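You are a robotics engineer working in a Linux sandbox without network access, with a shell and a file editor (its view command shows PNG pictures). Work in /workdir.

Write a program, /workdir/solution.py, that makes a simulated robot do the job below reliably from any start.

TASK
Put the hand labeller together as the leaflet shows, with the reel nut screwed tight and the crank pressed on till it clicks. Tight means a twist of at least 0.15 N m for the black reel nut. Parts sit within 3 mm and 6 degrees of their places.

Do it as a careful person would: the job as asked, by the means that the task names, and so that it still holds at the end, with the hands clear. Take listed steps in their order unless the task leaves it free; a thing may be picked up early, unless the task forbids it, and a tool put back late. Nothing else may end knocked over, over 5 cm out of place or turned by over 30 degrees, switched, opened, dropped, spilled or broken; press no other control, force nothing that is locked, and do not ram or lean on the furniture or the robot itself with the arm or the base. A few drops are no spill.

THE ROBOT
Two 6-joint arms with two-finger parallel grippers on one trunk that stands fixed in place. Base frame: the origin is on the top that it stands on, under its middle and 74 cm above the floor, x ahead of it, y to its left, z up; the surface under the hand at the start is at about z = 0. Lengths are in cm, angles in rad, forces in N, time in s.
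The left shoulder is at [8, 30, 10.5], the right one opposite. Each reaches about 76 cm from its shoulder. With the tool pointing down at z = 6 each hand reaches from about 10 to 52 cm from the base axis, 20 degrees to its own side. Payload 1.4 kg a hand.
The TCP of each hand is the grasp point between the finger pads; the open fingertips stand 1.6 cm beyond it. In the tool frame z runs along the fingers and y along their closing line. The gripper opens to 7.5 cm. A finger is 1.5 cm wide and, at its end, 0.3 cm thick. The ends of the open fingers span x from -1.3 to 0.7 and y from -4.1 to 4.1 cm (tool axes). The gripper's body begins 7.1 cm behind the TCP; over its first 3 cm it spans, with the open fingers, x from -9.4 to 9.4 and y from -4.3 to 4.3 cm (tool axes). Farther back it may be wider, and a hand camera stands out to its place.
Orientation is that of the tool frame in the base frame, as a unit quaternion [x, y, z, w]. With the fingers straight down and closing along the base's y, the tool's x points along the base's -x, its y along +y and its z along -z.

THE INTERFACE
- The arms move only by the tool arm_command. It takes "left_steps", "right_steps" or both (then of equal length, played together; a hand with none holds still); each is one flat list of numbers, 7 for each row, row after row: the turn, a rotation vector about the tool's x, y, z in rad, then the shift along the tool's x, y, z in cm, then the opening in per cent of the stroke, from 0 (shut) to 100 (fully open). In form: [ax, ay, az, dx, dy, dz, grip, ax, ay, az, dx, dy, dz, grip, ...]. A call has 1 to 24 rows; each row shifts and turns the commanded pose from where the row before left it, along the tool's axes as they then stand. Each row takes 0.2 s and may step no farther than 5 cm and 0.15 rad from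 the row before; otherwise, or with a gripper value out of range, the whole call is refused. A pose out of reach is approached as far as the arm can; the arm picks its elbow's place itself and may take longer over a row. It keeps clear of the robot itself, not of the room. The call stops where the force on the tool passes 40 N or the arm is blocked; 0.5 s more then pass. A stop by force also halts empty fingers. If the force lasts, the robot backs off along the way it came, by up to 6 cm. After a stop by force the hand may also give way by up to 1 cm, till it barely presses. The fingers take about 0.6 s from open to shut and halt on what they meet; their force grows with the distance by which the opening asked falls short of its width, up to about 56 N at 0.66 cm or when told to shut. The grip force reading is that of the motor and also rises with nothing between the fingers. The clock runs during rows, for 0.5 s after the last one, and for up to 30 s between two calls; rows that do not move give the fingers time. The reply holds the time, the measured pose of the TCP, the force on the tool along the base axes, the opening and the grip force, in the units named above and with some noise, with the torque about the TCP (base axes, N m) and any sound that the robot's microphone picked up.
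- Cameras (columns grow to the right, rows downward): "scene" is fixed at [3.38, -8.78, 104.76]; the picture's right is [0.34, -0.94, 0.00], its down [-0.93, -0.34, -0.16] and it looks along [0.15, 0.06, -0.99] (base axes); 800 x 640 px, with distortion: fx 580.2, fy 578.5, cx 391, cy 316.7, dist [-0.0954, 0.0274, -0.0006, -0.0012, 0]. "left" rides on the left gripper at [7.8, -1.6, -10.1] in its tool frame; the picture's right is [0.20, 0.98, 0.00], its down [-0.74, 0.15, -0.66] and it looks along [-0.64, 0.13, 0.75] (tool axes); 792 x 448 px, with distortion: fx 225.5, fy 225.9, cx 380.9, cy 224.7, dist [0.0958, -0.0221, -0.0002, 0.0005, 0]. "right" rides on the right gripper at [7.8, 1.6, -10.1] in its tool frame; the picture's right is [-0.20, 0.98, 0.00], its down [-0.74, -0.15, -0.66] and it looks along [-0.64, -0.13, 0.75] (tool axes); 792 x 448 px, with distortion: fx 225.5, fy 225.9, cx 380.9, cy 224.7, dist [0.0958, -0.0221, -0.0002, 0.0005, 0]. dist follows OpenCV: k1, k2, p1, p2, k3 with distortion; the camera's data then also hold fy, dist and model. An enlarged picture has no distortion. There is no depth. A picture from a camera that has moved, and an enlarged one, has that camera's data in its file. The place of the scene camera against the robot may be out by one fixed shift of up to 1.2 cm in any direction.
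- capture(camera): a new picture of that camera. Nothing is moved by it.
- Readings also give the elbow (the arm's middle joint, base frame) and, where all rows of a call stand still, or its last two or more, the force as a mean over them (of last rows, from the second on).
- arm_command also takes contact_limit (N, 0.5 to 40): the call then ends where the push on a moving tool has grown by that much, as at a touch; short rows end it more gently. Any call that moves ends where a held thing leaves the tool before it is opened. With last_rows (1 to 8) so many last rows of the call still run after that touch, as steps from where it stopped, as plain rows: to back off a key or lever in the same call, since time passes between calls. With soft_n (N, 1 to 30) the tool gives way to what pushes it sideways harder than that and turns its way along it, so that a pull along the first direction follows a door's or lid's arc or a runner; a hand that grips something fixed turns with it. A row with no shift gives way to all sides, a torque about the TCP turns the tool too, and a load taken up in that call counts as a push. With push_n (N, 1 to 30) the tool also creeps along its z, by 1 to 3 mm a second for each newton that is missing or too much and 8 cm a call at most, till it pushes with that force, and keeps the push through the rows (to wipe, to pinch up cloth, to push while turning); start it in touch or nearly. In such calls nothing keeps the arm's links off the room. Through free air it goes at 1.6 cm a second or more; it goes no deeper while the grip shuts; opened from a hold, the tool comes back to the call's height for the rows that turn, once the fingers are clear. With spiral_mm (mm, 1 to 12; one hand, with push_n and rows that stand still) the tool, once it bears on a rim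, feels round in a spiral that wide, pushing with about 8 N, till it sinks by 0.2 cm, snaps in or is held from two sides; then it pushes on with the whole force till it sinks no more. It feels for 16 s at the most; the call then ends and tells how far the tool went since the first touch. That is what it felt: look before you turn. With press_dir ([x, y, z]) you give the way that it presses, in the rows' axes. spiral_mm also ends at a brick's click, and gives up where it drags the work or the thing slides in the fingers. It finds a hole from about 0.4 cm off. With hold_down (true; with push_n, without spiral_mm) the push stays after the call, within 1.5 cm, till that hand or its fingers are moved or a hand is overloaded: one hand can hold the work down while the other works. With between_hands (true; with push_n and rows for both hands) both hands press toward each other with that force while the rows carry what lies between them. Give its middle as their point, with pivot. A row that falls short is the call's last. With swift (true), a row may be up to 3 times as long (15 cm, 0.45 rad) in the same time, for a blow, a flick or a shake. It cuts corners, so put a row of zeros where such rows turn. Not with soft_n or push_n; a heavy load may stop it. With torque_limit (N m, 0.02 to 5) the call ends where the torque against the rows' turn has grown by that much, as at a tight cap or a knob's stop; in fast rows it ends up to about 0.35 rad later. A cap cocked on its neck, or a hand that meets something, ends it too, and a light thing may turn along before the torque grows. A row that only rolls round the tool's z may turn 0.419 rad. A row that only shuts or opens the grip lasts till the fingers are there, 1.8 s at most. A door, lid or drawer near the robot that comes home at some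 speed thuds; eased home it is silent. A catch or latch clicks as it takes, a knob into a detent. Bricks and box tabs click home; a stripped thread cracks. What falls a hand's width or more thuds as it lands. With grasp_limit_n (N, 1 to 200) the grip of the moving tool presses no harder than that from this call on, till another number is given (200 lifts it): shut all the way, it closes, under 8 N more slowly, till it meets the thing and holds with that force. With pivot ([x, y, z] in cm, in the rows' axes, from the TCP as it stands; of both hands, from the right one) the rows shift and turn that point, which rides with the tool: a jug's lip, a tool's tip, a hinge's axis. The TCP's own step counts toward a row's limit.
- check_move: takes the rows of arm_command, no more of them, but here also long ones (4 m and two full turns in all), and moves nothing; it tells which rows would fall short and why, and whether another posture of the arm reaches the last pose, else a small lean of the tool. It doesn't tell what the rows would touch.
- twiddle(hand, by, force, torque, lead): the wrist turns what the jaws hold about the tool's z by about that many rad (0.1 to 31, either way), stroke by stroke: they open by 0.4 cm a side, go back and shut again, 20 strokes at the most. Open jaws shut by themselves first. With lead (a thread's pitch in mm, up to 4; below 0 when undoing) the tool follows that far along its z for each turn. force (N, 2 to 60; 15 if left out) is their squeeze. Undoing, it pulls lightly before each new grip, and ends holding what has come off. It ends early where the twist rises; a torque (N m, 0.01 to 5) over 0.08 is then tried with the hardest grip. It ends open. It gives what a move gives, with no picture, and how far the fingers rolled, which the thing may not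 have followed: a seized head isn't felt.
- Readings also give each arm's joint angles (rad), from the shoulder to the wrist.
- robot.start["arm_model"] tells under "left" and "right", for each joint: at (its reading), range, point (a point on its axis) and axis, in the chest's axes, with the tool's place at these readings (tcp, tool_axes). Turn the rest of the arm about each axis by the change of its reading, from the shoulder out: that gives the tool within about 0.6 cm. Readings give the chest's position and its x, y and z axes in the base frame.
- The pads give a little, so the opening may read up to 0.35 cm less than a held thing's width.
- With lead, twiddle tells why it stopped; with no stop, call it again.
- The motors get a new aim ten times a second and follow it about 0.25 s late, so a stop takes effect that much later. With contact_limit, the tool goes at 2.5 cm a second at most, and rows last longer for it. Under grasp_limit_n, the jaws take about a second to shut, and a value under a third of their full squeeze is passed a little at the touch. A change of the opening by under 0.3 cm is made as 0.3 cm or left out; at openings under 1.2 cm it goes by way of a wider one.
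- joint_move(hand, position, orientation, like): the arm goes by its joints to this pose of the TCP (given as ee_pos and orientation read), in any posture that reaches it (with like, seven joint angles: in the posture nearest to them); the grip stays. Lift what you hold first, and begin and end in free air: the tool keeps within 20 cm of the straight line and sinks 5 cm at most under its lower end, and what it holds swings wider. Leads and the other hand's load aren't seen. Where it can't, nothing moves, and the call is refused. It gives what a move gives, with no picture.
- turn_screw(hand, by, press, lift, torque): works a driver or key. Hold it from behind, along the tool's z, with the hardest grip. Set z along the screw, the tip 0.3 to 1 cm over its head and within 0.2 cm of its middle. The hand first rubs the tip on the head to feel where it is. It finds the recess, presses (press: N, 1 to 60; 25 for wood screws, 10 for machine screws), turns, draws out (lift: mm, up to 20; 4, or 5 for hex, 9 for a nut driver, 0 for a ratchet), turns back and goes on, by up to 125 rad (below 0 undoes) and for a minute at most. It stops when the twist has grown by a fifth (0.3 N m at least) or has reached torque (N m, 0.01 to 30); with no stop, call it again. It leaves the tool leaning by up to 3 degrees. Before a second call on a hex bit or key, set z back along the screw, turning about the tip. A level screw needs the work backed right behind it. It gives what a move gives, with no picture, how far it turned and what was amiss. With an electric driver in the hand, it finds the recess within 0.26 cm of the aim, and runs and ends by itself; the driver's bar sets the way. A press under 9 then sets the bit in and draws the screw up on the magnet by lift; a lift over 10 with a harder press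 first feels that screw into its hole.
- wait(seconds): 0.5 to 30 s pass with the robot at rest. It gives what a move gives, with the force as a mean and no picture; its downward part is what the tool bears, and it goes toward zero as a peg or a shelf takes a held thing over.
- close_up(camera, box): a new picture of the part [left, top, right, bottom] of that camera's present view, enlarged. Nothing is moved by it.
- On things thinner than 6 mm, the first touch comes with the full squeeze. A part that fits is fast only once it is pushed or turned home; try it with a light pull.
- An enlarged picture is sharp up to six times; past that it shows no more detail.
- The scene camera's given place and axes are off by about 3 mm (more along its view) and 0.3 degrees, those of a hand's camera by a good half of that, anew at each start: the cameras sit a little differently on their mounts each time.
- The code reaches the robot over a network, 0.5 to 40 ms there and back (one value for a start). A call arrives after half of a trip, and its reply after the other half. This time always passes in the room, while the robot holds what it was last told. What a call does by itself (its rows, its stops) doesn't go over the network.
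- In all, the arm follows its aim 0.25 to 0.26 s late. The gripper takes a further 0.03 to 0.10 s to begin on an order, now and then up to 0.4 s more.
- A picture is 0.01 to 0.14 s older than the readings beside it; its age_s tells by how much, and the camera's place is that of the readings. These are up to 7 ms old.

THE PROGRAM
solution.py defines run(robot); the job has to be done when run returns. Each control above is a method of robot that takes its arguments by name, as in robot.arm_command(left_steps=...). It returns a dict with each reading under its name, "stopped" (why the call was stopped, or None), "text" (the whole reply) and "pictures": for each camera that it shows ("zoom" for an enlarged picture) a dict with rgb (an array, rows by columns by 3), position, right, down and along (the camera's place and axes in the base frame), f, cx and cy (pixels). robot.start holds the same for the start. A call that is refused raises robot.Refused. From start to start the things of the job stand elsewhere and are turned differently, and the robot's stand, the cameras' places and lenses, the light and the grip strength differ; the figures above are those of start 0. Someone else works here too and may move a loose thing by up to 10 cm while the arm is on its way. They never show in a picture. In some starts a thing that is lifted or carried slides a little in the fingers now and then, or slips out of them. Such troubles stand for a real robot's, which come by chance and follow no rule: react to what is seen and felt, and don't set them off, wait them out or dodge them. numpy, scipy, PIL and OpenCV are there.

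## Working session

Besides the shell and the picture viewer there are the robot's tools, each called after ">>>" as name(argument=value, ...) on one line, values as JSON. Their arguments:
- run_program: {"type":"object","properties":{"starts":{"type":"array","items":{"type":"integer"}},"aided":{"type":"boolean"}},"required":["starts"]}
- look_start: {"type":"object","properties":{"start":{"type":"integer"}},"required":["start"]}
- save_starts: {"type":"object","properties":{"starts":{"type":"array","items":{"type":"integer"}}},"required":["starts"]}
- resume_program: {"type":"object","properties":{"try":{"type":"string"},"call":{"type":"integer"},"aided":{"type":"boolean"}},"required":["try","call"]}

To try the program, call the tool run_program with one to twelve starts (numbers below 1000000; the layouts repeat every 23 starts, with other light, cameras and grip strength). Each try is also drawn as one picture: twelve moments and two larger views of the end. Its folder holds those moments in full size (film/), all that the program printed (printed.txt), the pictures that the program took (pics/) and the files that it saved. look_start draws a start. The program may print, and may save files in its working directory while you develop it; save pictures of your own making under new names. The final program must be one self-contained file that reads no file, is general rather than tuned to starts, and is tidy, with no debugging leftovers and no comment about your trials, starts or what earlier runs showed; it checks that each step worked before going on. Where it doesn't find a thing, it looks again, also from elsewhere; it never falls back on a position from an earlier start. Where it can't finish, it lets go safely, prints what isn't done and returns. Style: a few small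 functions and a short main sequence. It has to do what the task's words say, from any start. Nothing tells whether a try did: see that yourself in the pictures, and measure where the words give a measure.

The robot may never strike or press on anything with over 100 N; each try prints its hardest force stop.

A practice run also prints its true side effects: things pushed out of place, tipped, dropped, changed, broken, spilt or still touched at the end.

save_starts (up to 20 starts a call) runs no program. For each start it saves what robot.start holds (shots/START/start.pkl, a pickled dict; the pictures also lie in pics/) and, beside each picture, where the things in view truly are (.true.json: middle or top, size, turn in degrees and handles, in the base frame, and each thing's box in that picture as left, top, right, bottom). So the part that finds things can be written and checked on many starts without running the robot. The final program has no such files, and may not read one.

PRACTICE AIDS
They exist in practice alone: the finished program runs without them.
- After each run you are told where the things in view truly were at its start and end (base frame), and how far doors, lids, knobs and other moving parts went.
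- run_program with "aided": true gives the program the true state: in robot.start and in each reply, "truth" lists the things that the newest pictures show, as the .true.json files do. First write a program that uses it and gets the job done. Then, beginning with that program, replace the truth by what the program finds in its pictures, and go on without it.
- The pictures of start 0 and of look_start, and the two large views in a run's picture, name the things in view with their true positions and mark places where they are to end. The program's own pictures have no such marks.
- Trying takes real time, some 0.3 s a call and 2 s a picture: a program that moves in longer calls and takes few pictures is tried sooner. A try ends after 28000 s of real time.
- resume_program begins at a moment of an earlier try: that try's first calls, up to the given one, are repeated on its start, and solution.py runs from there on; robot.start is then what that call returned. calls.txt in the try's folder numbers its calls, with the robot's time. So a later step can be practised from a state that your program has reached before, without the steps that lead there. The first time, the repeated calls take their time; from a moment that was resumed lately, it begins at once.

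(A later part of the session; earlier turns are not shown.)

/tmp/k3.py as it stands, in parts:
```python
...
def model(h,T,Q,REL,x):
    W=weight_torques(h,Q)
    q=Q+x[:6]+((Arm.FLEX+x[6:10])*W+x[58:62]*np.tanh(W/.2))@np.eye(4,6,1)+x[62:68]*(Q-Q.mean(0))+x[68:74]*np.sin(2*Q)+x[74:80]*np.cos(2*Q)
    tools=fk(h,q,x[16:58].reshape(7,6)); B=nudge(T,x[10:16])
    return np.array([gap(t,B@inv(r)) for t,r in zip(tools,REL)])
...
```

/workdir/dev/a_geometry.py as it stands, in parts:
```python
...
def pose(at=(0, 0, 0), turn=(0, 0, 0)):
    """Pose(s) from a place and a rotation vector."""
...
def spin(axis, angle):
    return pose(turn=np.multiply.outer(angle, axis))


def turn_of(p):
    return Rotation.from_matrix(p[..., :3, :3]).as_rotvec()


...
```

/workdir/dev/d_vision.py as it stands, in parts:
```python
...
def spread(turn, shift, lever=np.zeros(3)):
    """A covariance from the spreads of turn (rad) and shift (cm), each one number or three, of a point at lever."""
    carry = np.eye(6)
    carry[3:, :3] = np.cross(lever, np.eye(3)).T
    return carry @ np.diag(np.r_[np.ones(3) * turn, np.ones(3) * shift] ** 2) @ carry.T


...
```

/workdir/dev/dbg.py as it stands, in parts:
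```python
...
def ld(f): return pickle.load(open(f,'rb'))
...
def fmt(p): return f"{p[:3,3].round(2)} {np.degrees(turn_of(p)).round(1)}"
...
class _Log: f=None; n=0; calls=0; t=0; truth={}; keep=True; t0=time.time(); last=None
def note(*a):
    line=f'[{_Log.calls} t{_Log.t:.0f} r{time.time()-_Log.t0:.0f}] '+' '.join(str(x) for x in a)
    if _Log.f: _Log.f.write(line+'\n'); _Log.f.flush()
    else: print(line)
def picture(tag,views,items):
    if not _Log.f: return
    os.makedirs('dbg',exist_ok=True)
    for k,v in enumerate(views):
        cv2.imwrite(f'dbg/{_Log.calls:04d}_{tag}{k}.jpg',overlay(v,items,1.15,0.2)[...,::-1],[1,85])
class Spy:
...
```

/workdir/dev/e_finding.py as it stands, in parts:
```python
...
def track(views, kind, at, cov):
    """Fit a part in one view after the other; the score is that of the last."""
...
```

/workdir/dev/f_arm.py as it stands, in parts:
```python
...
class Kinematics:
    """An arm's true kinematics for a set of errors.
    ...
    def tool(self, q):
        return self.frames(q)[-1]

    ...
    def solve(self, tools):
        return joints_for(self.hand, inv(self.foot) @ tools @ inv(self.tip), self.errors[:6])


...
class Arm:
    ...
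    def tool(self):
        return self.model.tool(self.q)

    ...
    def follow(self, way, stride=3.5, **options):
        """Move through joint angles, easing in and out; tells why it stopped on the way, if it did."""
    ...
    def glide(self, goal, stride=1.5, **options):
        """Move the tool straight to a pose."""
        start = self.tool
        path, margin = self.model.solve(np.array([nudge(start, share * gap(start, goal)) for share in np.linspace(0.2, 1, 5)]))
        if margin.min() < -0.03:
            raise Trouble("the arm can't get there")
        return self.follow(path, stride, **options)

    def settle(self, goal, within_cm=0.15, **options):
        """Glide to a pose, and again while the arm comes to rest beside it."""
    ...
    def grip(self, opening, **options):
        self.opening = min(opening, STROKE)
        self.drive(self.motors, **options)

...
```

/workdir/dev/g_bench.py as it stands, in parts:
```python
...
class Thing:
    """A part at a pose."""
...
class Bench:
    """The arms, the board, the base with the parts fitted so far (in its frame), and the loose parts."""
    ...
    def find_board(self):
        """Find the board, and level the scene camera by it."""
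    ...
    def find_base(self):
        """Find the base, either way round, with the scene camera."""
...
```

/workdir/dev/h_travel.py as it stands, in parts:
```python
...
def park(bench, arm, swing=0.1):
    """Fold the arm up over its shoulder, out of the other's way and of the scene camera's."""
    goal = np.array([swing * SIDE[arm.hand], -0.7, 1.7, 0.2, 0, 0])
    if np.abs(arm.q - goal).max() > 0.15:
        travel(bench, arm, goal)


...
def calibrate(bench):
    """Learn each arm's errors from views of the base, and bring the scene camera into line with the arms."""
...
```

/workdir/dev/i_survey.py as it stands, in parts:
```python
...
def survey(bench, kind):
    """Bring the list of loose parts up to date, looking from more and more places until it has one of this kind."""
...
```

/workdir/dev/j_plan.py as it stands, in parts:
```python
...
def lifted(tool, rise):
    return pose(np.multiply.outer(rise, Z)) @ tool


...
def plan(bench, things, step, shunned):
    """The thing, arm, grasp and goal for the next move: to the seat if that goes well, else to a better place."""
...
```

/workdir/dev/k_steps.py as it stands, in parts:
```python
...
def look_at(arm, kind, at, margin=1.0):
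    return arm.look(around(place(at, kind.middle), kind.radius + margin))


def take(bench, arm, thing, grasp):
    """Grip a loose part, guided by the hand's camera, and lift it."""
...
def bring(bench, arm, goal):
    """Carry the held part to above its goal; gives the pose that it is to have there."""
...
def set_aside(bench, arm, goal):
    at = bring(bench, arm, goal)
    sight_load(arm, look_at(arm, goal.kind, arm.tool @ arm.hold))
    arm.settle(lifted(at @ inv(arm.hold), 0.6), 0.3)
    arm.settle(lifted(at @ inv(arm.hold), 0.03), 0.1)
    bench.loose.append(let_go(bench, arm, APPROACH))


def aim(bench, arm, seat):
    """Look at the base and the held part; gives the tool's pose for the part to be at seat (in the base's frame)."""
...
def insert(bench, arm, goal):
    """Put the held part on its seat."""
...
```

```bash
cd /workdir/dev; cat i_survey.py j_plan.py k_steps.py main_dev.txt dbg.py core.py show.py
```

```text
# ---------------------------------------------------------------- finding the loose parts

SEARCH_ORDER = (COVER, SPOOL, NEST, HUB, ROLL, DRUM, CRANK, NUT, ROLLER, PLATE)


def search(bench, kind, chart, look):
    """The likeliest part of a kind in a chart, each spot seen enlarged by look; None if there is none."""
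    known = [thing for thing in bench.loose] + [Thing(thing.kind, bench.base @ thing.at) for thing in bench.fitted]
    taken = [(place(thing.at, s.middle), s.half[:2].max() + 0.6) for thing in known for s in thing.kind.shape]
    taken += [(place(bench.base, (*SLOT, 2)), 2.6)] + [(spot, 1.5) for other, spot in bench.mistaken if other is kind]
    best, least = None, 0.4
    for spot in chart.spots(kind, taken, 4):
        view = look(around(spot, kind.radius + 3))
        for effort in (1, 5):
            found = identify(view, kind, spot, bench.ground(spot), effort)
            rating = found.score * min(1.0, 0.5 + chart.agreement(kind, found.at)) * (found.seen > 15)
            if rating > least:
                best, least = Thing(kind, found.at), rating
                picture("find", [view], [(kind.shape, found.at)])  # DEV
            if not 0.28 < rating < 0.68 or rating < least - 0.15:
                break
        if least > 0.68:
            break
    note("search", kind.name, f"{least:.2f}", best and fmt(best.at), best and true_near(kind, best.middle))  # DEV
    return best


def update(bench, chart, look):
    """Forget the loose parts that a chart shows to be gone, and add the missing ones that it shows."""
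    chart.balance(bench.board, bench.base)
    for thing in list(bench.loose):
        if thing.kind is not PLATE and chart.shows(thing.middle) and chart.agreement(thing.kind, thing.at) < 0.2:
            note("gone", thing.kind.name)  # DEV
            bench.loose.remove(thing)
    for kind in SEARCH_ORDER:
        for _ in range(bench.missing(kind)):
            found = find_plate(bench, chart, look) if kind is PLATE else search(bench, kind, chart, look)
            bench.loose += [found] if found else []


def find_plate(bench, chart, look):
    """The peel plate, standing in its holder or else lying anywhere."""
    stand = bench.board @ PLATE_STAND
    if chart.shows(stand[:3, 3]):
        view = look(around(place(stand, PLATE.middle), 4)).behind([(BOARD[1:], bench.board, 0.1)])
        found = best_fit([view], PLATE.shape, [stand], spread(0.03, (0.4, 0.4, 0.15)), (0.6, 0.3, 0.15, 0.1), jitters=12)
        note("plate", round(found.score, 2), fmt(inv(stand) @ found.at), true_near(PLATE, place(found.at, PLATE.middle)))  # DEV
        picture("plate", [view], [(PLATE.shape, found.at)])  # DEV
        if found.score > 0.3 and not any(kind is PLATE for kind, _ in bench.mistaken):
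            return Thing(PLATE, found.at)
    return search(bench, PLATE, chart, look)


def survey(bench, kind):
    """Bring the list of loose parts up to date, looking from more and more places until it has one of this kind."""
    def known():
        return [thing for thing in bench.loose if thing.kind is kind]

    for swings in ((0.1, 0.1), (-0.6, 0.6), (0.6, -0.15)):
        for arm, swing in zip(bench.arms, swings):
            park(bench, arm, swing)
        update(bench, bench.chart(bench.look()), bench.look)
        if known():
            return known()
    for x, y in itertools.product((20, 40), (-36, -12, 12, 36)):
        arm = bench.arms[y < 0]
        park(bench, bench.other(arm))
        for q in viewpoints(bench, arm, np.array([x, y, 6.0]), 1):
            travel(bench, arm, q)
            update(bench, bench.chart(arm.look()), arm.look)
        if known():
            return known()
    bench.mistaken.clear()
    raise Trouble(f"the {kind.name} isn't to be found")


# ---------------------------------------------------------------- choosing how to take and put a part

APPROACH, SPARE_OPENING = 5.0, 1.5


def lifted(tool, rise):
    return pose(np.multiply.outer(rise, Z)) @ tool


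class Grasp:
    """A tool pose in a part's frame, with the part's width between the pads."""

    def __init__(self, tool, width, cost):
        self.tool, self.width, self.cost = tool, width, cost


@functools.cache
def grasps_of(kind):
    leans = [0] + [side * lean for lean in (10, 20, 30, 38, 45, 52, 65, 80, 95, 110) for side in (1, -1)]
    grasps = [Grasp(pose(point) @ pointing((0, 0, 0), heading * DEG, lean * DEG) @ pose(-depth * Z), width,
                    rank + 3 * (depth - 1) + min(abs(lean) / 30, 1.5))
              for rank, (point, width, headings) in enumerate(kind.grips)
              for heading, lean, depth in itertools.product(headings, leans, (1.0, 1.3))]
    return [g for g in grasps if gaps(carried(g.tool, hand_balls(g.width + 0.4, 1)), [(kind.shape, np.eye(4))]).min() > 0.05]


class Stances:
    """What it costs an arm to come straight down on a part at any of its poses, with each grasp.

    The costs begin with what the joints' limits tell; the room around the hand is added on demand.
    """

    def __init__(self, arm, poses, grasps, rise, bodies, extra=0.0):
        self.arm, self.poses, self.grasps, self.bodies = arm, poses, grasps, bodies
        tools = poses @ np.array([grasp.tool for grasp in grasps])[:, None]
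        self.q, margin = arm.model.solve(np.array([lifted(tools, share * rise) for share in (0, 0.4, 1)]))
        margin, tilt = margin.min(0), angle_between(tools[..., :3, 2], -Z)
        strain = 0.15 / np.maximum(margin, 0.01) + tilt ** 2 + 0.1 * np.sum(self.q[0, ..., 4:] ** 2, -1)
        self.costs = np.where((margin > 0.03) & (tilt < 62 * DEG), strain + extra, np.inf)
        self.checked = np.zeros(self.costs.shape, bool)

    def best(self, grasp):
        return self.poses[self.costs[grasp].argmin()]

    def confirm(self, grasp):
        """Whether the cheapest stance with a grasp has its whole cost already; if not, it gets it."""
        at = grasp, self.costs[grasp].argmin()
        if self.checked[at]:
            return True
        width = min(self.grasps[grasp].width + SPARE_OPENING, STROKE)
        room = clearances(self.arm, self.q[:, at[0], at[1]], self.bodies, width)
        self.costs[at] += np.inf if room.min() < 0.08 else 2 * np.sum(np.maximum(0.6 - room, 0) ** 2) + 3 * max(0, 2 - room[-1])
        self.checked[at] = True
        return False


def cheapest(*places, limit=np.inf):
    """Cost, arm's index and grasp's index of the cheapest way to serve all places (each: Stances for each arm)."""
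    own = np.array([grasp.cost for grasp in places[0][0].grasps])
    while True:
        totals = own + sum(np.array([stances.costs.min(1) for stances in place]) for place in places)
        arm, grasp = np.unravel_index(totals.argmin(), totals.shape)
        if totals[arm, grasp] >= limit:
            return np.inf, arm, grasp
        if all(place[arm].confirm(grasp) for place in places):
            return totals[arm, grasp], arm, grasp


class Goal:
    """Where a part is to go: on a level surface, or (with the step of the job) on the base."""

    def __init__(self, bench, kind, at=None, step=None):
        self.kind, self.step, self.extra = kind, step, 0.0
        self.poses, self.rise = (bench.base @ step.seat if step else at) @ kind.twins, APPROACH - 2
        if step:
            near = [s for s in bench.machine() if norm(s.middle[:2] - step.seat[:2, 3]) < kind.radius + 1]
            self.rise = max(s.points[:, 2].max() for s in near + BASE[:1]) + 1.5 - step.seat[2, 3]
        if step and kind is CRANK:
            self.poses, self.extra = self.poses[0] @ SPINS, np.minimum(np.arange(len(SPINS)), 1.0)

    def stances(self, arm, grasps, bodies):
        leans = np.array([[angle_between(grasp.tool[:3, 2], -Z)] for grasp in grasps])
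        return Stances(arm, self.poses, grasps, self.rise, bodies, self.extra + 60 * leans * (self.kind is NUT and bool(self.step)))


def free_poses(bench, kind, bodies):
    """Poses in which a part could rest for a while, clear of everything, the handiest first."""
    spots = np.array([(x, y, 0.0) for x in range(12, 46, 3) for y in range(-42, 43, 3)])
    ring = (kind.radius + 1) * SPINS[::3, :3, 0]
    rests = kind.rests[:1 if kind is PLATE else 2]
    for spot in spots[np.argsort(norm(spots - (28, 0, 0), axis=1) + RANDOM.uniform(0, 20, len(spots)))]:
        levels = {bench.ground(point) for point in spot + ring}
        spot[2] = max(levels)
        if len(levels) == 1 and spot[2] <= BOARD_TOP:
            balls = np.column_stack([spot + np.vstack([ring, 0.4 * ring]) + 1.3 * Z, np.zeros(16)])
            if np.sum(gaps(balls, bodies) < 2.2) <= 2:
                for rest, heading in itertools.product(rests, SPINS[::3]):
                    if heading[0, 0] == 1 or not (kind.round and rest[2, 2] == 1):
                        yield pose(spot) @ heading @ rest


def plan(bench, things, step, shunned):
    """The thing, arm, grasp and goal for the next move: to the seat if that goes well, else to a better place."""
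    grasps, moves = grasps_of(step.kind), []
    for thing in things:
        bodies = bench.bodies(but=thing)
        takes = [Stances(arm, thing.at @ thing.kind.twins, grasps, APPROACH, bodies) for arm in bench.arms]
        for arm, tool in shunned:
            tools = takes[0].poses @ np.array([grasp.tool for grasp in grasps])[:, None]
            takes[bench.arms.index(arm)].costs += 3 * (norm((tools - tool)[..., :3, :] * (3, 3, 3, 1), axis=(2, 3)) < 2)
        seat = Goal(bench, step.kind, step=step)
        puts = [seat.stances(arm, grasps, bodies) for arm in bench.arms]
        moves.append((*cheapest(takes, puts), thing, takes, seat))
        limit = min(move[0] for move in moves) - 5
        if limit > 3 and cheapest(takes)[0] < np.inf:
            for at in itertools.islice(free_poses(bench, step.kind, bodies), 250):
                halt = Goal(bench, step.kind, at)
                between = [halt.stances(arm, grasps, bodies) for arm in bench.arms]
                first = cheapest(takes, between, limit=limit)
                if first[0] < np.inf:
                    rest = min(cheapest(between, puts, limit=limit - first[0])[0], 30 + norm(at[:2, 3] - (28, 0)))
                    if first[0] + rest < limit:
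                        limit = first[0] + rest
                        moves.append((limit + 5, *first[1:], thing, takes, halt))
    cost, arm, grasp, thing, takes, goal = min(moves, key=lambda move: move[0])
    if cost == np.inf:
        raise Trouble(f"the {step.kind.name} can't be taken where it lies")
    thing.at = takes[arm].best(grasp)
    note("plan", step.kind.name, f"cost {cost:.1f}", bench.arms[arm].hand, "lean", round(angle_between(grasps[grasp].tool[:3, 2], -Z) / DEG), "grip", grasps[grasp].width, "seat" if goal.step else "HALT " + fmt(goal.poses[0]), "tilt", round(angle_between((thing.at @ grasps[grasp].tool)[:3, 2], -Z) / DEG))  # DEV
    return thing, bench.arms[arm], grasps[grasp], goal


# ---------------------------------------------------------------- taking a part and putting it on

def measure(bench, views, thing, guess):
    """A loose part's pose from the hand's views of it, flat on the surface under it unless they clearly show otherwise."""
    hiding = [(bench.machine(), bench.base, 0.2), (BOARD[1:], bench.board, 0.1)]
    hiding += [(other.kind.shape, other.at, 0.3) for other in bench.loose if other is not thing]
    views, kind = [view.behind(hiding) for view in views], thing.kind
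    flat = laid_flat(kind, guess, bench.ground(place(guess, kind.middle)))
    plain = track(views, kind, flat, spread((0.012, 0.012, 0.1), (0.4, 0.4, 0.1)))
    free = track(views, kind, guess, spread(0.12, 0.4, guess[:3, :3] @ kind.middle))
    found = likelier(plain, free)
    note("measure", kind.name, f"flat {plain.score:.2f} free {free.score:.2f} seen {found.seen:.0f}", fmt(found.at), "sd", np.sqrt(np.diag(found.cov))[3:].round(2), "free-flat", gap(plain.at, free.at).round(2), true_near(kind, place(found.at, kind.middle)))  # DEV
    picture("measure", views[-1:], [(kind.shape, found.at)])  # DEV
    return found


def sight_load(arm, view):
    """See how the held part sits between the fingers."""
    kind, tool = arm.held.kind, view.tool
    axes, lever = np.kron(np.eye(2), tool[:3, :3]), Z - arm.first_hold[:3, 3]
    plain, free = (track([view], kind, tool @ arm.first_hold, axes @ spread(turn, shift, lever) @ axes.T)
                   for turn, shift in (((0.01, 0.015, 0.015), (0.04, 0.03, 0.04)), ((0.04, 0.2, 0.1), (0.4, 0.04, 0.4))))
    found = likelier(plain, free)
    note("load", f"plain {plain.score:.2f} free {free.score:.2f} seen {found.seen:.0f} w {arm.width}", "plain", gap(arm.first_hold, inv(tool) @ plain.at).round(3), "free", gap(arm.first_hold, inv(tool) @ free.at).round(3))  # DEV
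    picture("load", [view], [(kind.shape, found.at)])  # DEV
    arm.hold = inv(tool) @ found.at
    if found is free:
        arm.first_hold = arm.hold
    return found


def look_at(arm, kind, at, margin=1.0):
    return arm.look(around(place(at, kind.middle), kind.radius + margin))


def take(bench, arm, thing, grasp):
    """Grip a loose part, guided by the hand's camera, and lift it."""
    park(bench, bench.other(arm))
    arm.opening = min(grasp.width + SPARE_OPENING, STROKE)
    travel(bench, arm, arm.model.solve(lifted(thing.at @ grasp.tool, APPROACH))[0])
    guess, views = thing.at, []
    for rise, closeness in ((APPROACH, 2.0), (2.2, 0.2), (0, 0.1)):
        arm.settle(lifted(thing.at @ grasp.tool, rise), closeness)
        views.append(look_at(arm, thing.kind, thing.at))
        found = measure(bench, views, thing, guess)
        if found.score < 0.3:
            raise Trouble(f"the {thing.kind.name} isn't where it was")
        thing.at = found.at
    arm.settle(thing.at @ grasp.tool, 0.15)
    shift = gap(inv(grasp.tool), inv(arm.tool) @ thing.at)
    arm.grip(0, grasp_limit_n=15 if thing.kind is ROLL else 25)
    note("gripped", arm.width, arm.reply[arm.hand + "_grasp_force"], shift.round(3))  # DEV
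    if not -0.45 < arm.width - grasp.width < 0.2:
        raise Trouble(f"the {thing.kind.name} isn't between the fingers as it should be")
    bench.loose.remove(thing)
    arm.held = thing
    arm.hold = arm.first_hold = nudge(inv(grasp.tool), shift * (0, 1, 0, 1, 0, 1))
    arm.glide(lifted(arm.tool, APPROACH))
    sight_load(arm, look_at(arm, thing.kind, arm.tool @ arm.hold))


def let_go(bench, arm, rise):
    """Open the fingers and take them straight up."""
    thing, arm.held = arm.held, None
    thing.at = arm.tool @ arm.hold
    arm.grip(arm.width + SPARE_OPENING + 0.1)
    arm.glide(lifted(arm.tool, rise))
    return thing


def bring(bench, arm, goal):
    """Carry the held part to above its goal; gives the pose that it is to have there."""
    stances = goal.stances(arm, [Grasp(inv(arm.hold), arm.width, 0)], bench.bodies(arm))
    if cheapest([stances])[0] == np.inf:
        raise Trouble(f"the {goal.kind.name} can't be put down as it is held")
    travel(bench, arm, arm.model.solve(lifted(stances.best(0) @ inv(arm.hold), goal.rise))[0])
    return stances.best(0)


def set_aside(bench, arm, goal):
    at = bring(bench, arm, goal)
    sight_load(arm, look_at(arm, goal.kind, arm.tool @ arm.hold))
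    arm.settle(lifted(at @ inv(arm.hold), 0.6), 0.3)
    arm.settle(lifted(at @ inv(arm.hold), 0.03), 0.1)
    bench.loose.append(let_go(bench, arm, APPROACH))


def aim(bench, arm, seat):
    """Look at the base and the held part; gives the tool's pose for the part to be at seat (in the base's frame)."""
    kind = goal_kind = arm.held.kind
    near = np.vstack([around(place(at, kind.middle), kind.radius + 0.5) for at in (arm.tool @ arm.hold, bench.base @ seat)])
    views = [arm.look(place(bench.base, BASE[0].points * 1.1)), arm.look(near)]
    sight_load(arm, views[1])
    base = bench.sight_base(arm, views)
    return arm.tool @ base @ seat @ inv(arm.hold)


def insert(bench, arm, goal):
    """Put the held part on its seat."""
    step = goal.step
    seat = inv(bench.base) @ bring(bench, arm, goal)
    arm.settle(lifted(aim(bench, arm, seat), step.travel + 0.5), 0.15)
    home = aim(bench, arm, seat)
    arm.settle(lifted(home, step.travel + 0.3), 0.06)
    note("entry", gap(home, arm.tool).round(3))  # DEV
    stopped = arm.glide(lifted(home, -0.2), 0.5, contact_limit=8)
    note("down", stopped, gap(home, arm.tool).round(3), arm.reply[arm.hand + "_force"])  # DEV
    for k in range(3):
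        if gap(home, arm.tool)[5] > 0.15:
            stopped = arm.glide(lifted(home, -0.2), 0.5, contact_limit=8)
            note("down", stopped, gap(home, arm.tool).round(3), arm.reply[arm.hand + "_force"])  # DEV
    thing = let_go(bench, arm, APPROACH)
    view = look_at(arm, thing.kind, bench.base @ seat, 2)
    found = track([view.behind([(bench.machine(), bench.base, 0.05)])], thing.kind, bench.base @ seat, spread(0.02, (0.06, 0.06, 0.6)))
    note("seated?", thing.kind.name, f"{found.score:.2f}", gap(bench.base @ seat, found.at).round(2), true_near(thing.kind, place(bench.base @ seat, thing.kind.middle)))  # DEV
    picture("seated", [view], [(thing.kind.shape, found.at)])  # DEV
    bench.fitted.append(Thing(thing.kind, seat))
exec(open('/workdir/dev/core.py').read())
def run(robot):
    robot=Spy(robot)
    bench=Bench(robot)
    for arm in bench.arms: park(bench,arm)
    board=bench.find_board(); bench.find_base(); bench.board=board
    calibrate(bench)
    survey(bench,ROLLER)
    for step in JOB[:7]+JOB[8:10]:
        while True:
            thing,arm,grasp,goal=plan(bench,[t for t in bench.loose if t.kind is step.kind],step,[])
            take(bench,arm,thing,grasp)
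            if goal.step: insert(bench,arm,goal); break
            set_aside(bench,arm,goal)
    for arm in bench.arms: park(bench,arm)
import pickle,glob,sys,time,os
np.set_printoptions(precision=3,suppress=True,linewidth=200)
def overlay(view,items,gain=1.3,spacing=0.12,scale=1):
    im=np.clip(view.image*gain,0,255).astype(np.uint8).copy()
    if scale!=1: im=cv2.resize(im,None,fx=scale,fy=scale,interpolation=cv2.INTER_CUBIC)
    cols=[(255,0,255),(255,255,0),(0,255,255),(255,0,0)]
    for k,(shape,at) in enumerate(items):
        pts,_,_=contour(view,shape,at,spacing)
        for u in view.project(place(at,pts)):
            u=(u+0.5)*scale-0.5
            cv2.circle(im,(int(round(u[0]*16)),int(round(u[1]*16))),8,cols[k%4],-1,cv2.LINE_AA,4)
    return im
def save(ims,out='/workdir/pics/s.png',cols=2,scale=1.0):
    sys.path.insert(0,'/workdir/dev'); import sheet; sheet.sheet(ims,out,cols,scale)
def ld(f): return pickle.load(open(f,'rb'))
def readpose(r,h): return pose(r[h+'_ee_pos'],Rotation.from_quat(r[h+'_orientation']).as_rotvec())
def fmt(p): return f"{p[:3,3].round(2)} {np.degrees(turn_of(p)).round(1)}"
def truth_of(s):
    import json
    d={}
    for f in sorted(glob.glob(f'/workdir/runs/007_start{s}/p*.pkl'))[:7]:
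        for t in ld(f)['truth']: d[(t['name'],tuple(t['centre']))]=t
    for cam in ('scene','left','right'):
        for t in json.load(open(f'/workdir/shots/{s}/pics/000_{cam}.true.json'))['things']: d[(t['name'],tuple(t['centre']))]=t
    return list(d.values())
class _Log: f=None; n=0; calls=0; t=0; truth={}; keep=True; t0=time.time(); last=None
def note(*a):
    line=f'[{_Log.calls} t{_Log.t:.0f} r{time.time()-_Log.t0:.0f}] '+' '.join(str(x) for x in a)
    if _Log.f: _Log.f.write(line+'\n'); _Log.f.flush()
    else: print(line)
def picture(tag,views,items):
    if not _Log.f: return
    os.makedirs('dbg',exist_ok=True)
    for k,v in enumerate(views):
        cv2.imwrite(f'dbg/{_Log.calls:04d}_{tag}{k}.jpg',overlay(v,items,1.15,0.2)[...,::-1],[1,85])
class Spy:
    def __init__(s,robot):
        s.robot=robot; s.start=robot.start; s.Refused=robot.Refused; _Log.f=open('log.txt','w'); s.raw=open('raw.txt','w'); s.eat(robot.start); _Log.t0=time.time()
    def eat(s,r):
        _Log.t=r.get('t',_Log.t)
        tr=r.get('truth')
        if tr:
            tr=tr['things'] if isinstance(tr,dict) else tr
            _Log.last=tr
            for t in tr: _Log.truth[t['name']]=t
    def __getattr__(s,name):
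        def call(**k):
            r=getattr(s.robot,name)(**k); _Log.calls+=1; s.eat(r)
            o={a:(b if not a.endswith('_steps') else (len(b)//7,np.reshape(b,(-1,7))[:,:6].sum(0).round(2).tolist(),round(b[-1]))) for a,b in k.items()}
            h='left' if 'left_steps' in k or k.get('hand')=='left' else 'right'
            extra=[l for l in r['text'].split('\n') if not l.startswith(('left_','right_','t:','chest'))] if name!='close_up' else ''
            s.raw.write(f"{_Log.calls} {name} {o} "+(f"-> {r.get(h+'_ee_pos')} F{r.get(h+'_force')} T{r.get(h+'_wrist_torque')} w{r.get(h+'_width')} g{r.get(h+'_grasp_force')} {r['stopped']} {extra}" if name!='close_up' else '')+'\n'); s.raw.flush()
            return r
        return call
def true_near(kind,p):
    c=[t for t in (_Log.last or []) if t['name'].split()[-1]==kind.name.split()[-1]]
    if not c: return ''
    t=min(c,key=lambda t:norm(np.array(t['centre'])-p)); return f"err{(p-t['centre']).round(2)} tilt {t['tilt']}"
import glob as _g
for _f in sorted(_g.glob('/workdir/dev/[a-z]_*.py')+_g.glob('/workdir/dev/[a-z][0-9]_*.py'),key=lambda f:f.split('/')[-1].split('_')[0])+['/workdir/dev/dbg.py']: exec(compile(open(_f).read(),_f.split('/')[-1],'exec'))
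import sys,glob,cv2
sys.path.insert(0,'/workdir/dev'); import sheet
run=glob.glob(f'/workdir/runs/{sys.argv[1]}*')[0]; fs=[]
for p in sys.argv[2:]:
    if p.startswith('x'): continue
    fs+=sorted(glob.glob(f'{run}/dbg/*{p}*'))
sc=[float(a[1:]) for a in sys.argv[2:] if a.startswith('x')] or [.6]
ims=[]
for f in fs:
    im=cv2.imread(f)[...,::-1].copy(); cv2.putText(im,f.split('/')[-1],(5,25),0,.8,(255,255,0),2); ims.append(im)
sheet.sheet(ims,'/workdir/pics/s.png',3 if sc[0]<.7 else 2,sc[0]); print(len(ims))
```

```bash
cd /workdir/dev; cat >> dbg.py <<'EOF'
def checkpoint(bench,tag=''):
    th=lambda t:(t.kind.name,t.at)
    st=dict(camera=bench.camera,board=bench.board,base=bench.base,cov=bench.cov,loose=[th(t) for t in bench.loose],fitted=[th(t) for t in bench.fitted],
        arms=[dict(errors=a.model.errors,held=a.held and th(a.held),**{k:getattr(a,k) for k in ('mount','given_mount','slack','opening','hold','first_hold','motors','width')}) for a in bench.arms],calls=_Log.calls)
    os.makedirs('ck',exist_ok=True); pickle.dump(st,open(f'ck/{_Log.calls:04d}_{tag}.pkl'.replace(' ','_'),'wb'))
    if not os.path.exists('ck/start.pk'): pickle.dump(bench.robot.start,open('ck/start.pk','wb'))
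def restore(robot,run,call):
    d=glob.glob(f'/workdir/runs/{run}*')[0]; st=ld(glob.glob(f'{d}/ck/{call:04d}_*')[0]); robot.start=ld(d+'/ck/start.pk')
    kinds={s.kind.name:s.kind for s in JOB}; th=lambda t:Thing(kinds[t[0]],t[1])
    bench=Bench(robot); _Log.calls=st['calls']
    for k in ('camera','board','base','cov'): setattr(bench,k,st[k])
    bench.loose=[th(t) for t in st['loose']]; bench.fitted=[th(t) for t in st['fitted']]
    for a,s in zip(bench.arms,st['arms']):
        a.model=Kinematics(a.hand,s.pop('errors')); h=s.pop('held'); a.held=h and th(h)
        for k,v in s.items(): setattr(a,k,v)
    return bench
EOF
python3 - <<'EOF'
import re
p='/workdir/dev/k_steps.py'; s=open(p).read()
s=s.replace("grasp_limit_n=15 if thing.kind is ROLL else 25","grasp_limit_n=12 if thing.kind in (ROLL, DRUM) else 25")
s=s.replace("if not -0.45 < arm.width - grasp.width < 0.2:","if not -0.25 - 0.12 * grasp.width < arm.width - grasp.width < 0.2:")
s=s.replace("kind = goal_kind = arm.held.kind","kind = arm.held.kind")
open(p,'w').write(s)
EOF
cat > /workdir/solution.py <<'EOF'
exec(open('/workdir/dev/core.py').read())
def run(robot):
    robot=Spy(robot)
    bench=Bench(robot)
    for arm in bench.arms: park(bench,arm)
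    board=bench.find_board(); bench.find_base(); bench.board=board
    calibrate(bench)
    survey(bench,ROLLER)
    checkpoint(bench,'survey')
    for step in JOB[:8]:
        while True:
            thing,arm,grasp,goal=plan(bench,[t for t in bench.loose if t.kind is step.kind],step,[])
            take(bench,arm,thing,grasp)
            checkpoint(bench,'taken '+step.kind.name)
            if step.kind is NUT: break
            if goal.step: insert(bench,arm,goal); break
            set_aside(bench,arm,goal)
        checkpoint(bench,'done '+step.kind.name)
    seat = inv(bench.base) @ bring(bench, arm, goal)
    arm.settle(lifted(aim(bench, arm, seat), step.travel + 0.5), 0.15)
    home = aim(bench, arm, seat)
    arm.settle(lifted(home, step.travel + 0.3), 0.06)
    checkpoint(bench,'over nut')
    note('home',fmt(home),arm.q.round(2))
    stopped = arm.glide(lifted(home, 0.3), 0.3, contact_limit=5)
    note("down", stopped, gap(home, arm.tool).round(3), arm.reply[arm.hand + "_force"])
    picture('nut',[look_at(arm,NUT,arm.tool@arm.hold,2)],[(NUT.shape,arm.tool@arm.hold)])
    r=arm.take(robot.twiddle(hand=arm.hand,by=31,force=15,torque=0.25,lead=1.25))
    note(r['text'][-600:], gap(home, arm.tool).round(3))
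    picture('nut',[look_at(arm,NUT,arm.tool@arm.hold,2)],[(NUT.shape,arm.tool@arm.hold)])
EOF
```

```text
(no output)
```

>>> run_program(starts=[7], aided=true)

```text
start 7: the program ran to its end; ended at 363 s after 244 calls; force stops 0; side effects: none; picture: runs/013_start7/film.png
truly, at the start (base frame, cm): labeller base middle [28.0, 8.0, 4.3], turned -90.0 degrees; grey reel hub middle [44.4, 38.3, 2.1], turned 142.0 degrees; ampoule label roll middle [29.5, 26.5, 1.9], turned -90.0 degrees; red reel cover middle [20.7, 38.6, 1.5], turned -166.0 degrees; white guide roller middle [11.3, -0.3, 1.4], turned -114.0 degrees; white guide roller middle [8.3, -9.4, 1.4], turned -138.0 degrees; steel peel plate middle [41.0, 2.0, 2.5], turned -90.0 degrees; blue take-up spool middle [26.8, -13.0, 2.3], turned 74.0 degrees; black drive drum middle [39.4, -3.9, 2.8], turned -96.0 degrees; orange ampoule nest middle [18.0, -15.2, 1.6], turned -3.0 degrees; black reel nut middle [43.1, 10.2, 1.5], turned -161.0 degrees; crank middle [33.6, -18.1, 1.8], turned 96.0 degrees; labeller work board middle [30.0, 8.0, 1.0], turned -90.0 degrees; labeller leaflet middle [57.5, 8.0, 13.3], turned -90.0 degrees
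truly, at the end (base frame, cm): labeller base middle [28.0, 8.0, 4.3], turned -90.0 degrees; grey reel hub middle [29.2, 15.8, 3.6], turned 98.0 degrees; ampoule label roll middle [29.1, 15.9, 3.7], turned -104.0 degrees; red reel cover middle [29.2, 15.8, 5.6], turned 109.0 degrees; white guide roller middle [26.2, 7.6, 3.7], turned -25.0 degrees; white guide roller middle [22.8, 11.6, 3.7], turned -153.0 degrees; steel peel plate middle [24.0, 4.4, 4.0], turned -90.0 degrees; blue take-up spool middle [26.8, -13.0, 2.3], turned 74.0 degrees; black drive drum middle [39.4, -3.9, 2.8], turned -96.0 degrees; orange ampoule nest middle [24.0, -1.2, 3.1], turned -90.0 degrees; black reel nut middle [29.2, 15.8, 7.6], turned -172.0 degrees; crank middle [33.6, -18.1, 1.8], turned 96.0 degrees; labeller work board middle [30.0, 8.0, 1.0], turned -90.0 degrees; labeller leaflet middle [57.5, 8.0, 13.3], turned -90.0 degrees
```

```bash
cd /workdir; tail -22 runs/013_start7/log.txt | cut -c1-900; tail -6 runs/013_start7/raw.txt | cut -c1-900; ls runs/013_start7/ck; python3 dev/show.py 013 nut x.8
```

```text
[233 t291 r379] sight left score 0.64 seen 1225 reach 0.5 chi 3 [-0.06  0.04  0.01] [ 0.2 -0.1  0.1]
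[237 t294 r384] load plain 0.51 free 0.52 seen 89 w 2.44 plain [-0.001 -0.     0.     0.046 -0.037  0.047] free [-0.006 -0.049  0.    -0.203  0.01   0.321]
[237 t294 r385] sight left score 0.63 seen 1115 reach 0.5 chi 2 [-0.06 -0.    0.01] [ 0.1  0.2 -0. ]
[240 t297 r390] home [29.34 15.83  8.19] [ 46.5 173.5   0.1] [-0.54  0.21  1.71  1.23  0.01 -0.01]
[241 t298 r394] down stopped in row 3 (left hand): the force on the tool changed by as much as was asked; the commanded pose now lies on the row's line, as far along as the tool got [-0.    -0.004 -0.001  0.006  0.007  1.676] [0.4, -1.2, 1.6]
[243 t363 r491]  7.5
left_grasp_force: 0.0
left_joint angles: [0.696, -0.03, 0.0, 1.972, 1.225, 1.562, -1.854]
left_elbow: [6.92, 29.19, 36.89]
right_ee_pos: [31.92, -33.03, 54.99]
right_orientation: [0.015, 0.545, -0.06, 0.836]
right_force: [0.6, -0.6, -0.6]
right_mean force: [0.12, 0.0, 0.01]
right_wrist_torque: [-0.02, -0.02, 0.02]
right_width: 1.84
right_grasp_force: 0.1
right_joint angles: [-0.129, -0.691, 0.0, 1.682, 0.164, 1.543, -0.031]
right_elbow: [-8.72, -28.08, 30.8]
chest position: [0.01, -0.0, 10.49]
chest axes: [[1.0, 0.0, 0.0], [0.0, 1.0, 0.0], [0.0, 0.0, 1.0]]
fingers rolled: 8.046
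strokes: 6 [-0.004 -0.009 -1.962 -0.479  0.151  1.273]
239 arm_command {'left_steps': (1, [-0.0, -0.0, 0.01, 0.07, -0.06, -0.01], 0)} -> [29.64, 16.05, 10.05] F[2.8, -1.6, 2.0] T[-0.05, 0.05, 0.01] w2.44 g22.0 None ["left joints allow a turn about the tool's z of: [2.094, -2.094]"]
240 arm_command {'left_steps': (1, [0.0, 0.0, -0.0, 0.08, 0.03, -0.01], 0)} -> [29.6, 16.09, 10.05] F[-0.3, -0.2, 0.9] T[-0.04, -0.04, 0.01] w2.44 g21.3 None ["left joints allow a turn about the tool's z of: [2.094, -2.094]"]
241 arm_command {'left_steps': (7, [0.0, 0.0, -0.0, -0.01, 0.02, 1.39], 0), 'contact_limit': 5} -> [29.59, 16.11, 10.04] F[0.4, -1.2, 1.6] T[0.0, -0.05, 0.04] w2.45 g21.5 stopped in row 3 (left hand): the force on the tool changed by as much as was asked; the commanded pose now lies on the row's line, as far along as the tool got ["left joints allow a turn about the tool's z of: [2.094, -2.094]", "stopped in row 3 (left hand): the force on the tool changed by as much as was asked; the commanded pose now lies on the row's line, as far along as the tool got"]
242 close_up {'camera': 'left', 'box': [287, 138, 472, 243]} 
243 twiddle {'hand': 'left', 'by': 31, 'force': 15, 'torque': 0.25, 'lead': 1.25} -> [29.18, 15.94, 9.51] F[-0.6, 0.0, -0.4] T[-0.01, -0.01, 0.01] w7.5 g0.0 None ['fingers rolled: 8.046', 'strokes: 6']
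244 close_up {'camera': 'left', 'box': [299, 151, 459, 242]} 
0051_survey.pkl
0061_taken_white_roller.pkl
0073_done_white_roller.pkl
0085_taken_white_roller.pkl
0096_done_white_roller.pkl
0108_taken_orange_nest.pkl
0120_done_orange_nest.pkl
0134_taken_peel_plate.pkl
0146_done_peel_plate.pkl
0156_taken_grey_hub.pkl
0167_done_grey_hub.pkl
0178_taken_label_roll.pkl
0195_done_label_roll.pkl
0206_taken_red_cover.pkl
0220_done_red_cover.pkl
0230_done_black_nut.pkl
0230_taken_black_nut.pkl
0240_over_nut.pkl
start.pk
2
```

View /workdir/pics/s.png

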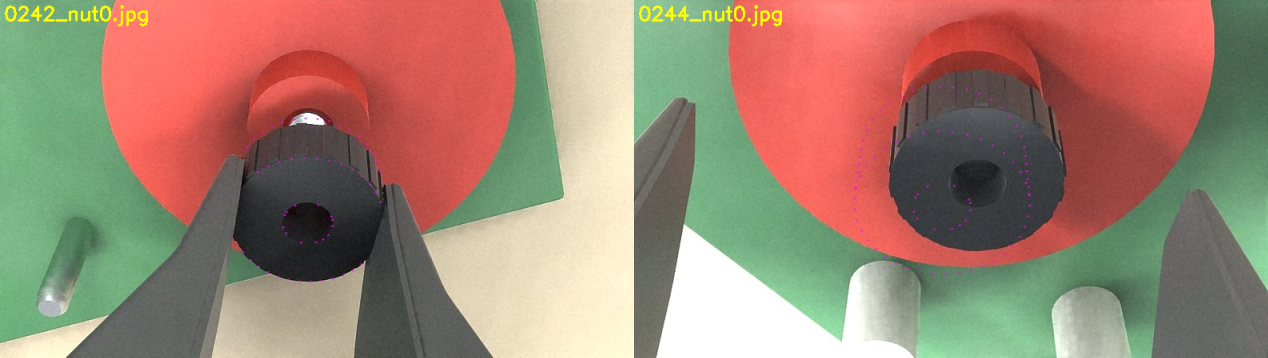

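```bash
cd /workdir; sed -n 238,246p runs/013_start7/calls.txt | cut -c1-150; cat > solution.py <<'EOF'
exec(open('/workdir/dev/core.py').read())
def nut_truth():
    return [t for t in _Log.last if 'nut' in t['name'] or 'base' in t['name']]
def run(robot):
    robot=Spy(robot)
    bench=restore(robot,'013',240); arm=bench.arms[0]; step=JOB[7]
    note(nut_truth())
    home=lifted(arm.tool,-(step.travel+0.3))
    for rise in (1.2,0.9,0.6,0.3):
        stopped = arm.glide(lifted(home, rise), 0.3, contact_limit=8)
        note("down", rise, bool(stopped), gap(home, arm.tool).round(3), arm.reply["left_force"])
        look_at(arm,NUT,arm.tool@arm.hold,2); note([(t['centre'],t.get('turn')) for t in nut_truth()])
    axis=arm.tool@arm.hold
    hold=arm.hold
    def tool_at(angle,sink): return pose((*axis[:2,3],axis[2,3]-sink))@spin(Z,-angle)@pose(turn=turn_of(axis))@inv(hold)
    def sweep(a0,a1,s0,s1,**o):
        path,m=arm.model.solve(np.array([tool_at(a,s) for a,s in zip(np.linspace(a0,a1,25),np.linspace(s0,s1,25))]))
        return arm.follow(path,**o)
    sink=0.1; a=0
    for k in range(14):
        st=sweep(a,1.4,sink,sink+(1.4-a)*0.125/2/np.pi,torque_limit=0.25)
        g=gap(tool_at(0,0),arm.tool)
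        note('stroke',k,st and st[:80],g.round(2),gap(tool_at(-g[2],sink),arm.tool).round(2),arm.reply['left_force'],arm.reply['left_wrist_torque'],arm.width)
        a=-g[2]
        arm.grip(3.6)
        v=look_at(arm,NUT,arm.tool@arm.hold,2); 
        f=track([v],NUT,arm.tool@hold,spread(0.02,(0.2,0.2,0.3)))
        picture('nut',[v],[(NUT.shape,f.at)])
        note([(t['centre'],{k:v for k,v in t.items() if k not in ('name','centre','size','box')}) for t in nut_truth()],fmt(f.at),round(f.score,2))
        sink=axis[2,3]-f.at[2,3]
        sweep(a,-1.4,sink,sink); a=-1.4
        arm.settle(tool_at(a,sink),0.1)
        arm.grip(0,grasp_limit_n=25)
EOF
```

```text
238 295.6 s arm_command
239 296.3 s arm_command
240 297.1 s arm_command
241 298.3 s arm_command
242 298.3 s close_up
243 363.4 s twiddle
244 363.4 s close_up
```

>>> resume_program(try="013_start7", call=240, aided=true)

```text
start 7: the program ran to its end; ended at 513 s after 109 calls; force stops 0; side effects: labeller nut is still touched; picture: runs/014_start7/film.png
truly, at the start (base frame, cm): labeller base middle [28.0, 8.0, 4.3], turned -90.0 degrees; grey reel hub middle [44.4, 38.3, 2.1], turned 142.0 degrees; ampoule label roll middle [29.5, 26.5, 1.9], turned -90.0 degrees; red reel cover middle [20.7, 38.6, 1.5], turned -166.0 degrees; white guide roller middle [11.3, -0.3, 1.4], turned -114.0 degrees; white guide roller middle [8.3, -9.4, 1.4], turned -138.0 degrees; steel peel plate middle [41.0, 2.0, 2.5], turned -90.0 degrees; blue take-up spool middle [26.8, -13.0, 2.3], turned 74.0 degrees; black drive drum middle [39.4, -3.9, 2.8], turned -96.0 degrees; orange ampoule nest middle [18.0, -15.2, 1.6], turned -3.0 degrees; black reel nut middle [43.1, 10.2, 1.5], turned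 -161.0 degrees; crank middle [33.6, -18.1, 1.8], turned 96.0 degrees; labeller work board middle [30.0, 8.0, 1.0], turned -90.0 degrees; labeller leaflet middle [57.5, 8.0, 13.3], turned -90.0 degrees
truly, at the end (base frame, cm): labeller base middle [28.0, 8.0, 4.3], turned -90.0 degrees; grey reel hub middle [29.2, 15.9, 3.6], turned 98.0 degrees; ampoule label roll middle [29.1, 15.9, 3.7], turned -104.0 degrees; red reel cover middle [29.2, 15.8, 5.6], turned 109.0 degrees; white guide roller middle [26.2, 7.6, 3.7], turned -25.0 degrees; white guide roller middle [22.8, 11.6, 3.7], turned -153.0 degrees; steel peel plate middle [24.0, 4.5, 4.0], turned -90.0 degrees; blue take-up spool middle [26.8, -13.0, 2.3], turned 74.0 degrees; black drive drum middle [39.4, -3.9, 2.8], turned -96.0 degrees; orange ampoule nest middle [24.0, -1.2, 3.1], turned -90.0 degrees; black reel nut middle [29.2, 15.8, 6.9], turned -76.0 degrees; crank middle [33.6, -18.1, 1.8], turned 96.0 degrees; labeller work board middle [30.0, 8.0, 1.0], turned -90.0 degrees; labeller leaflet middle [57.5, 8.0, 13.3], turned -90.0 degrees
```

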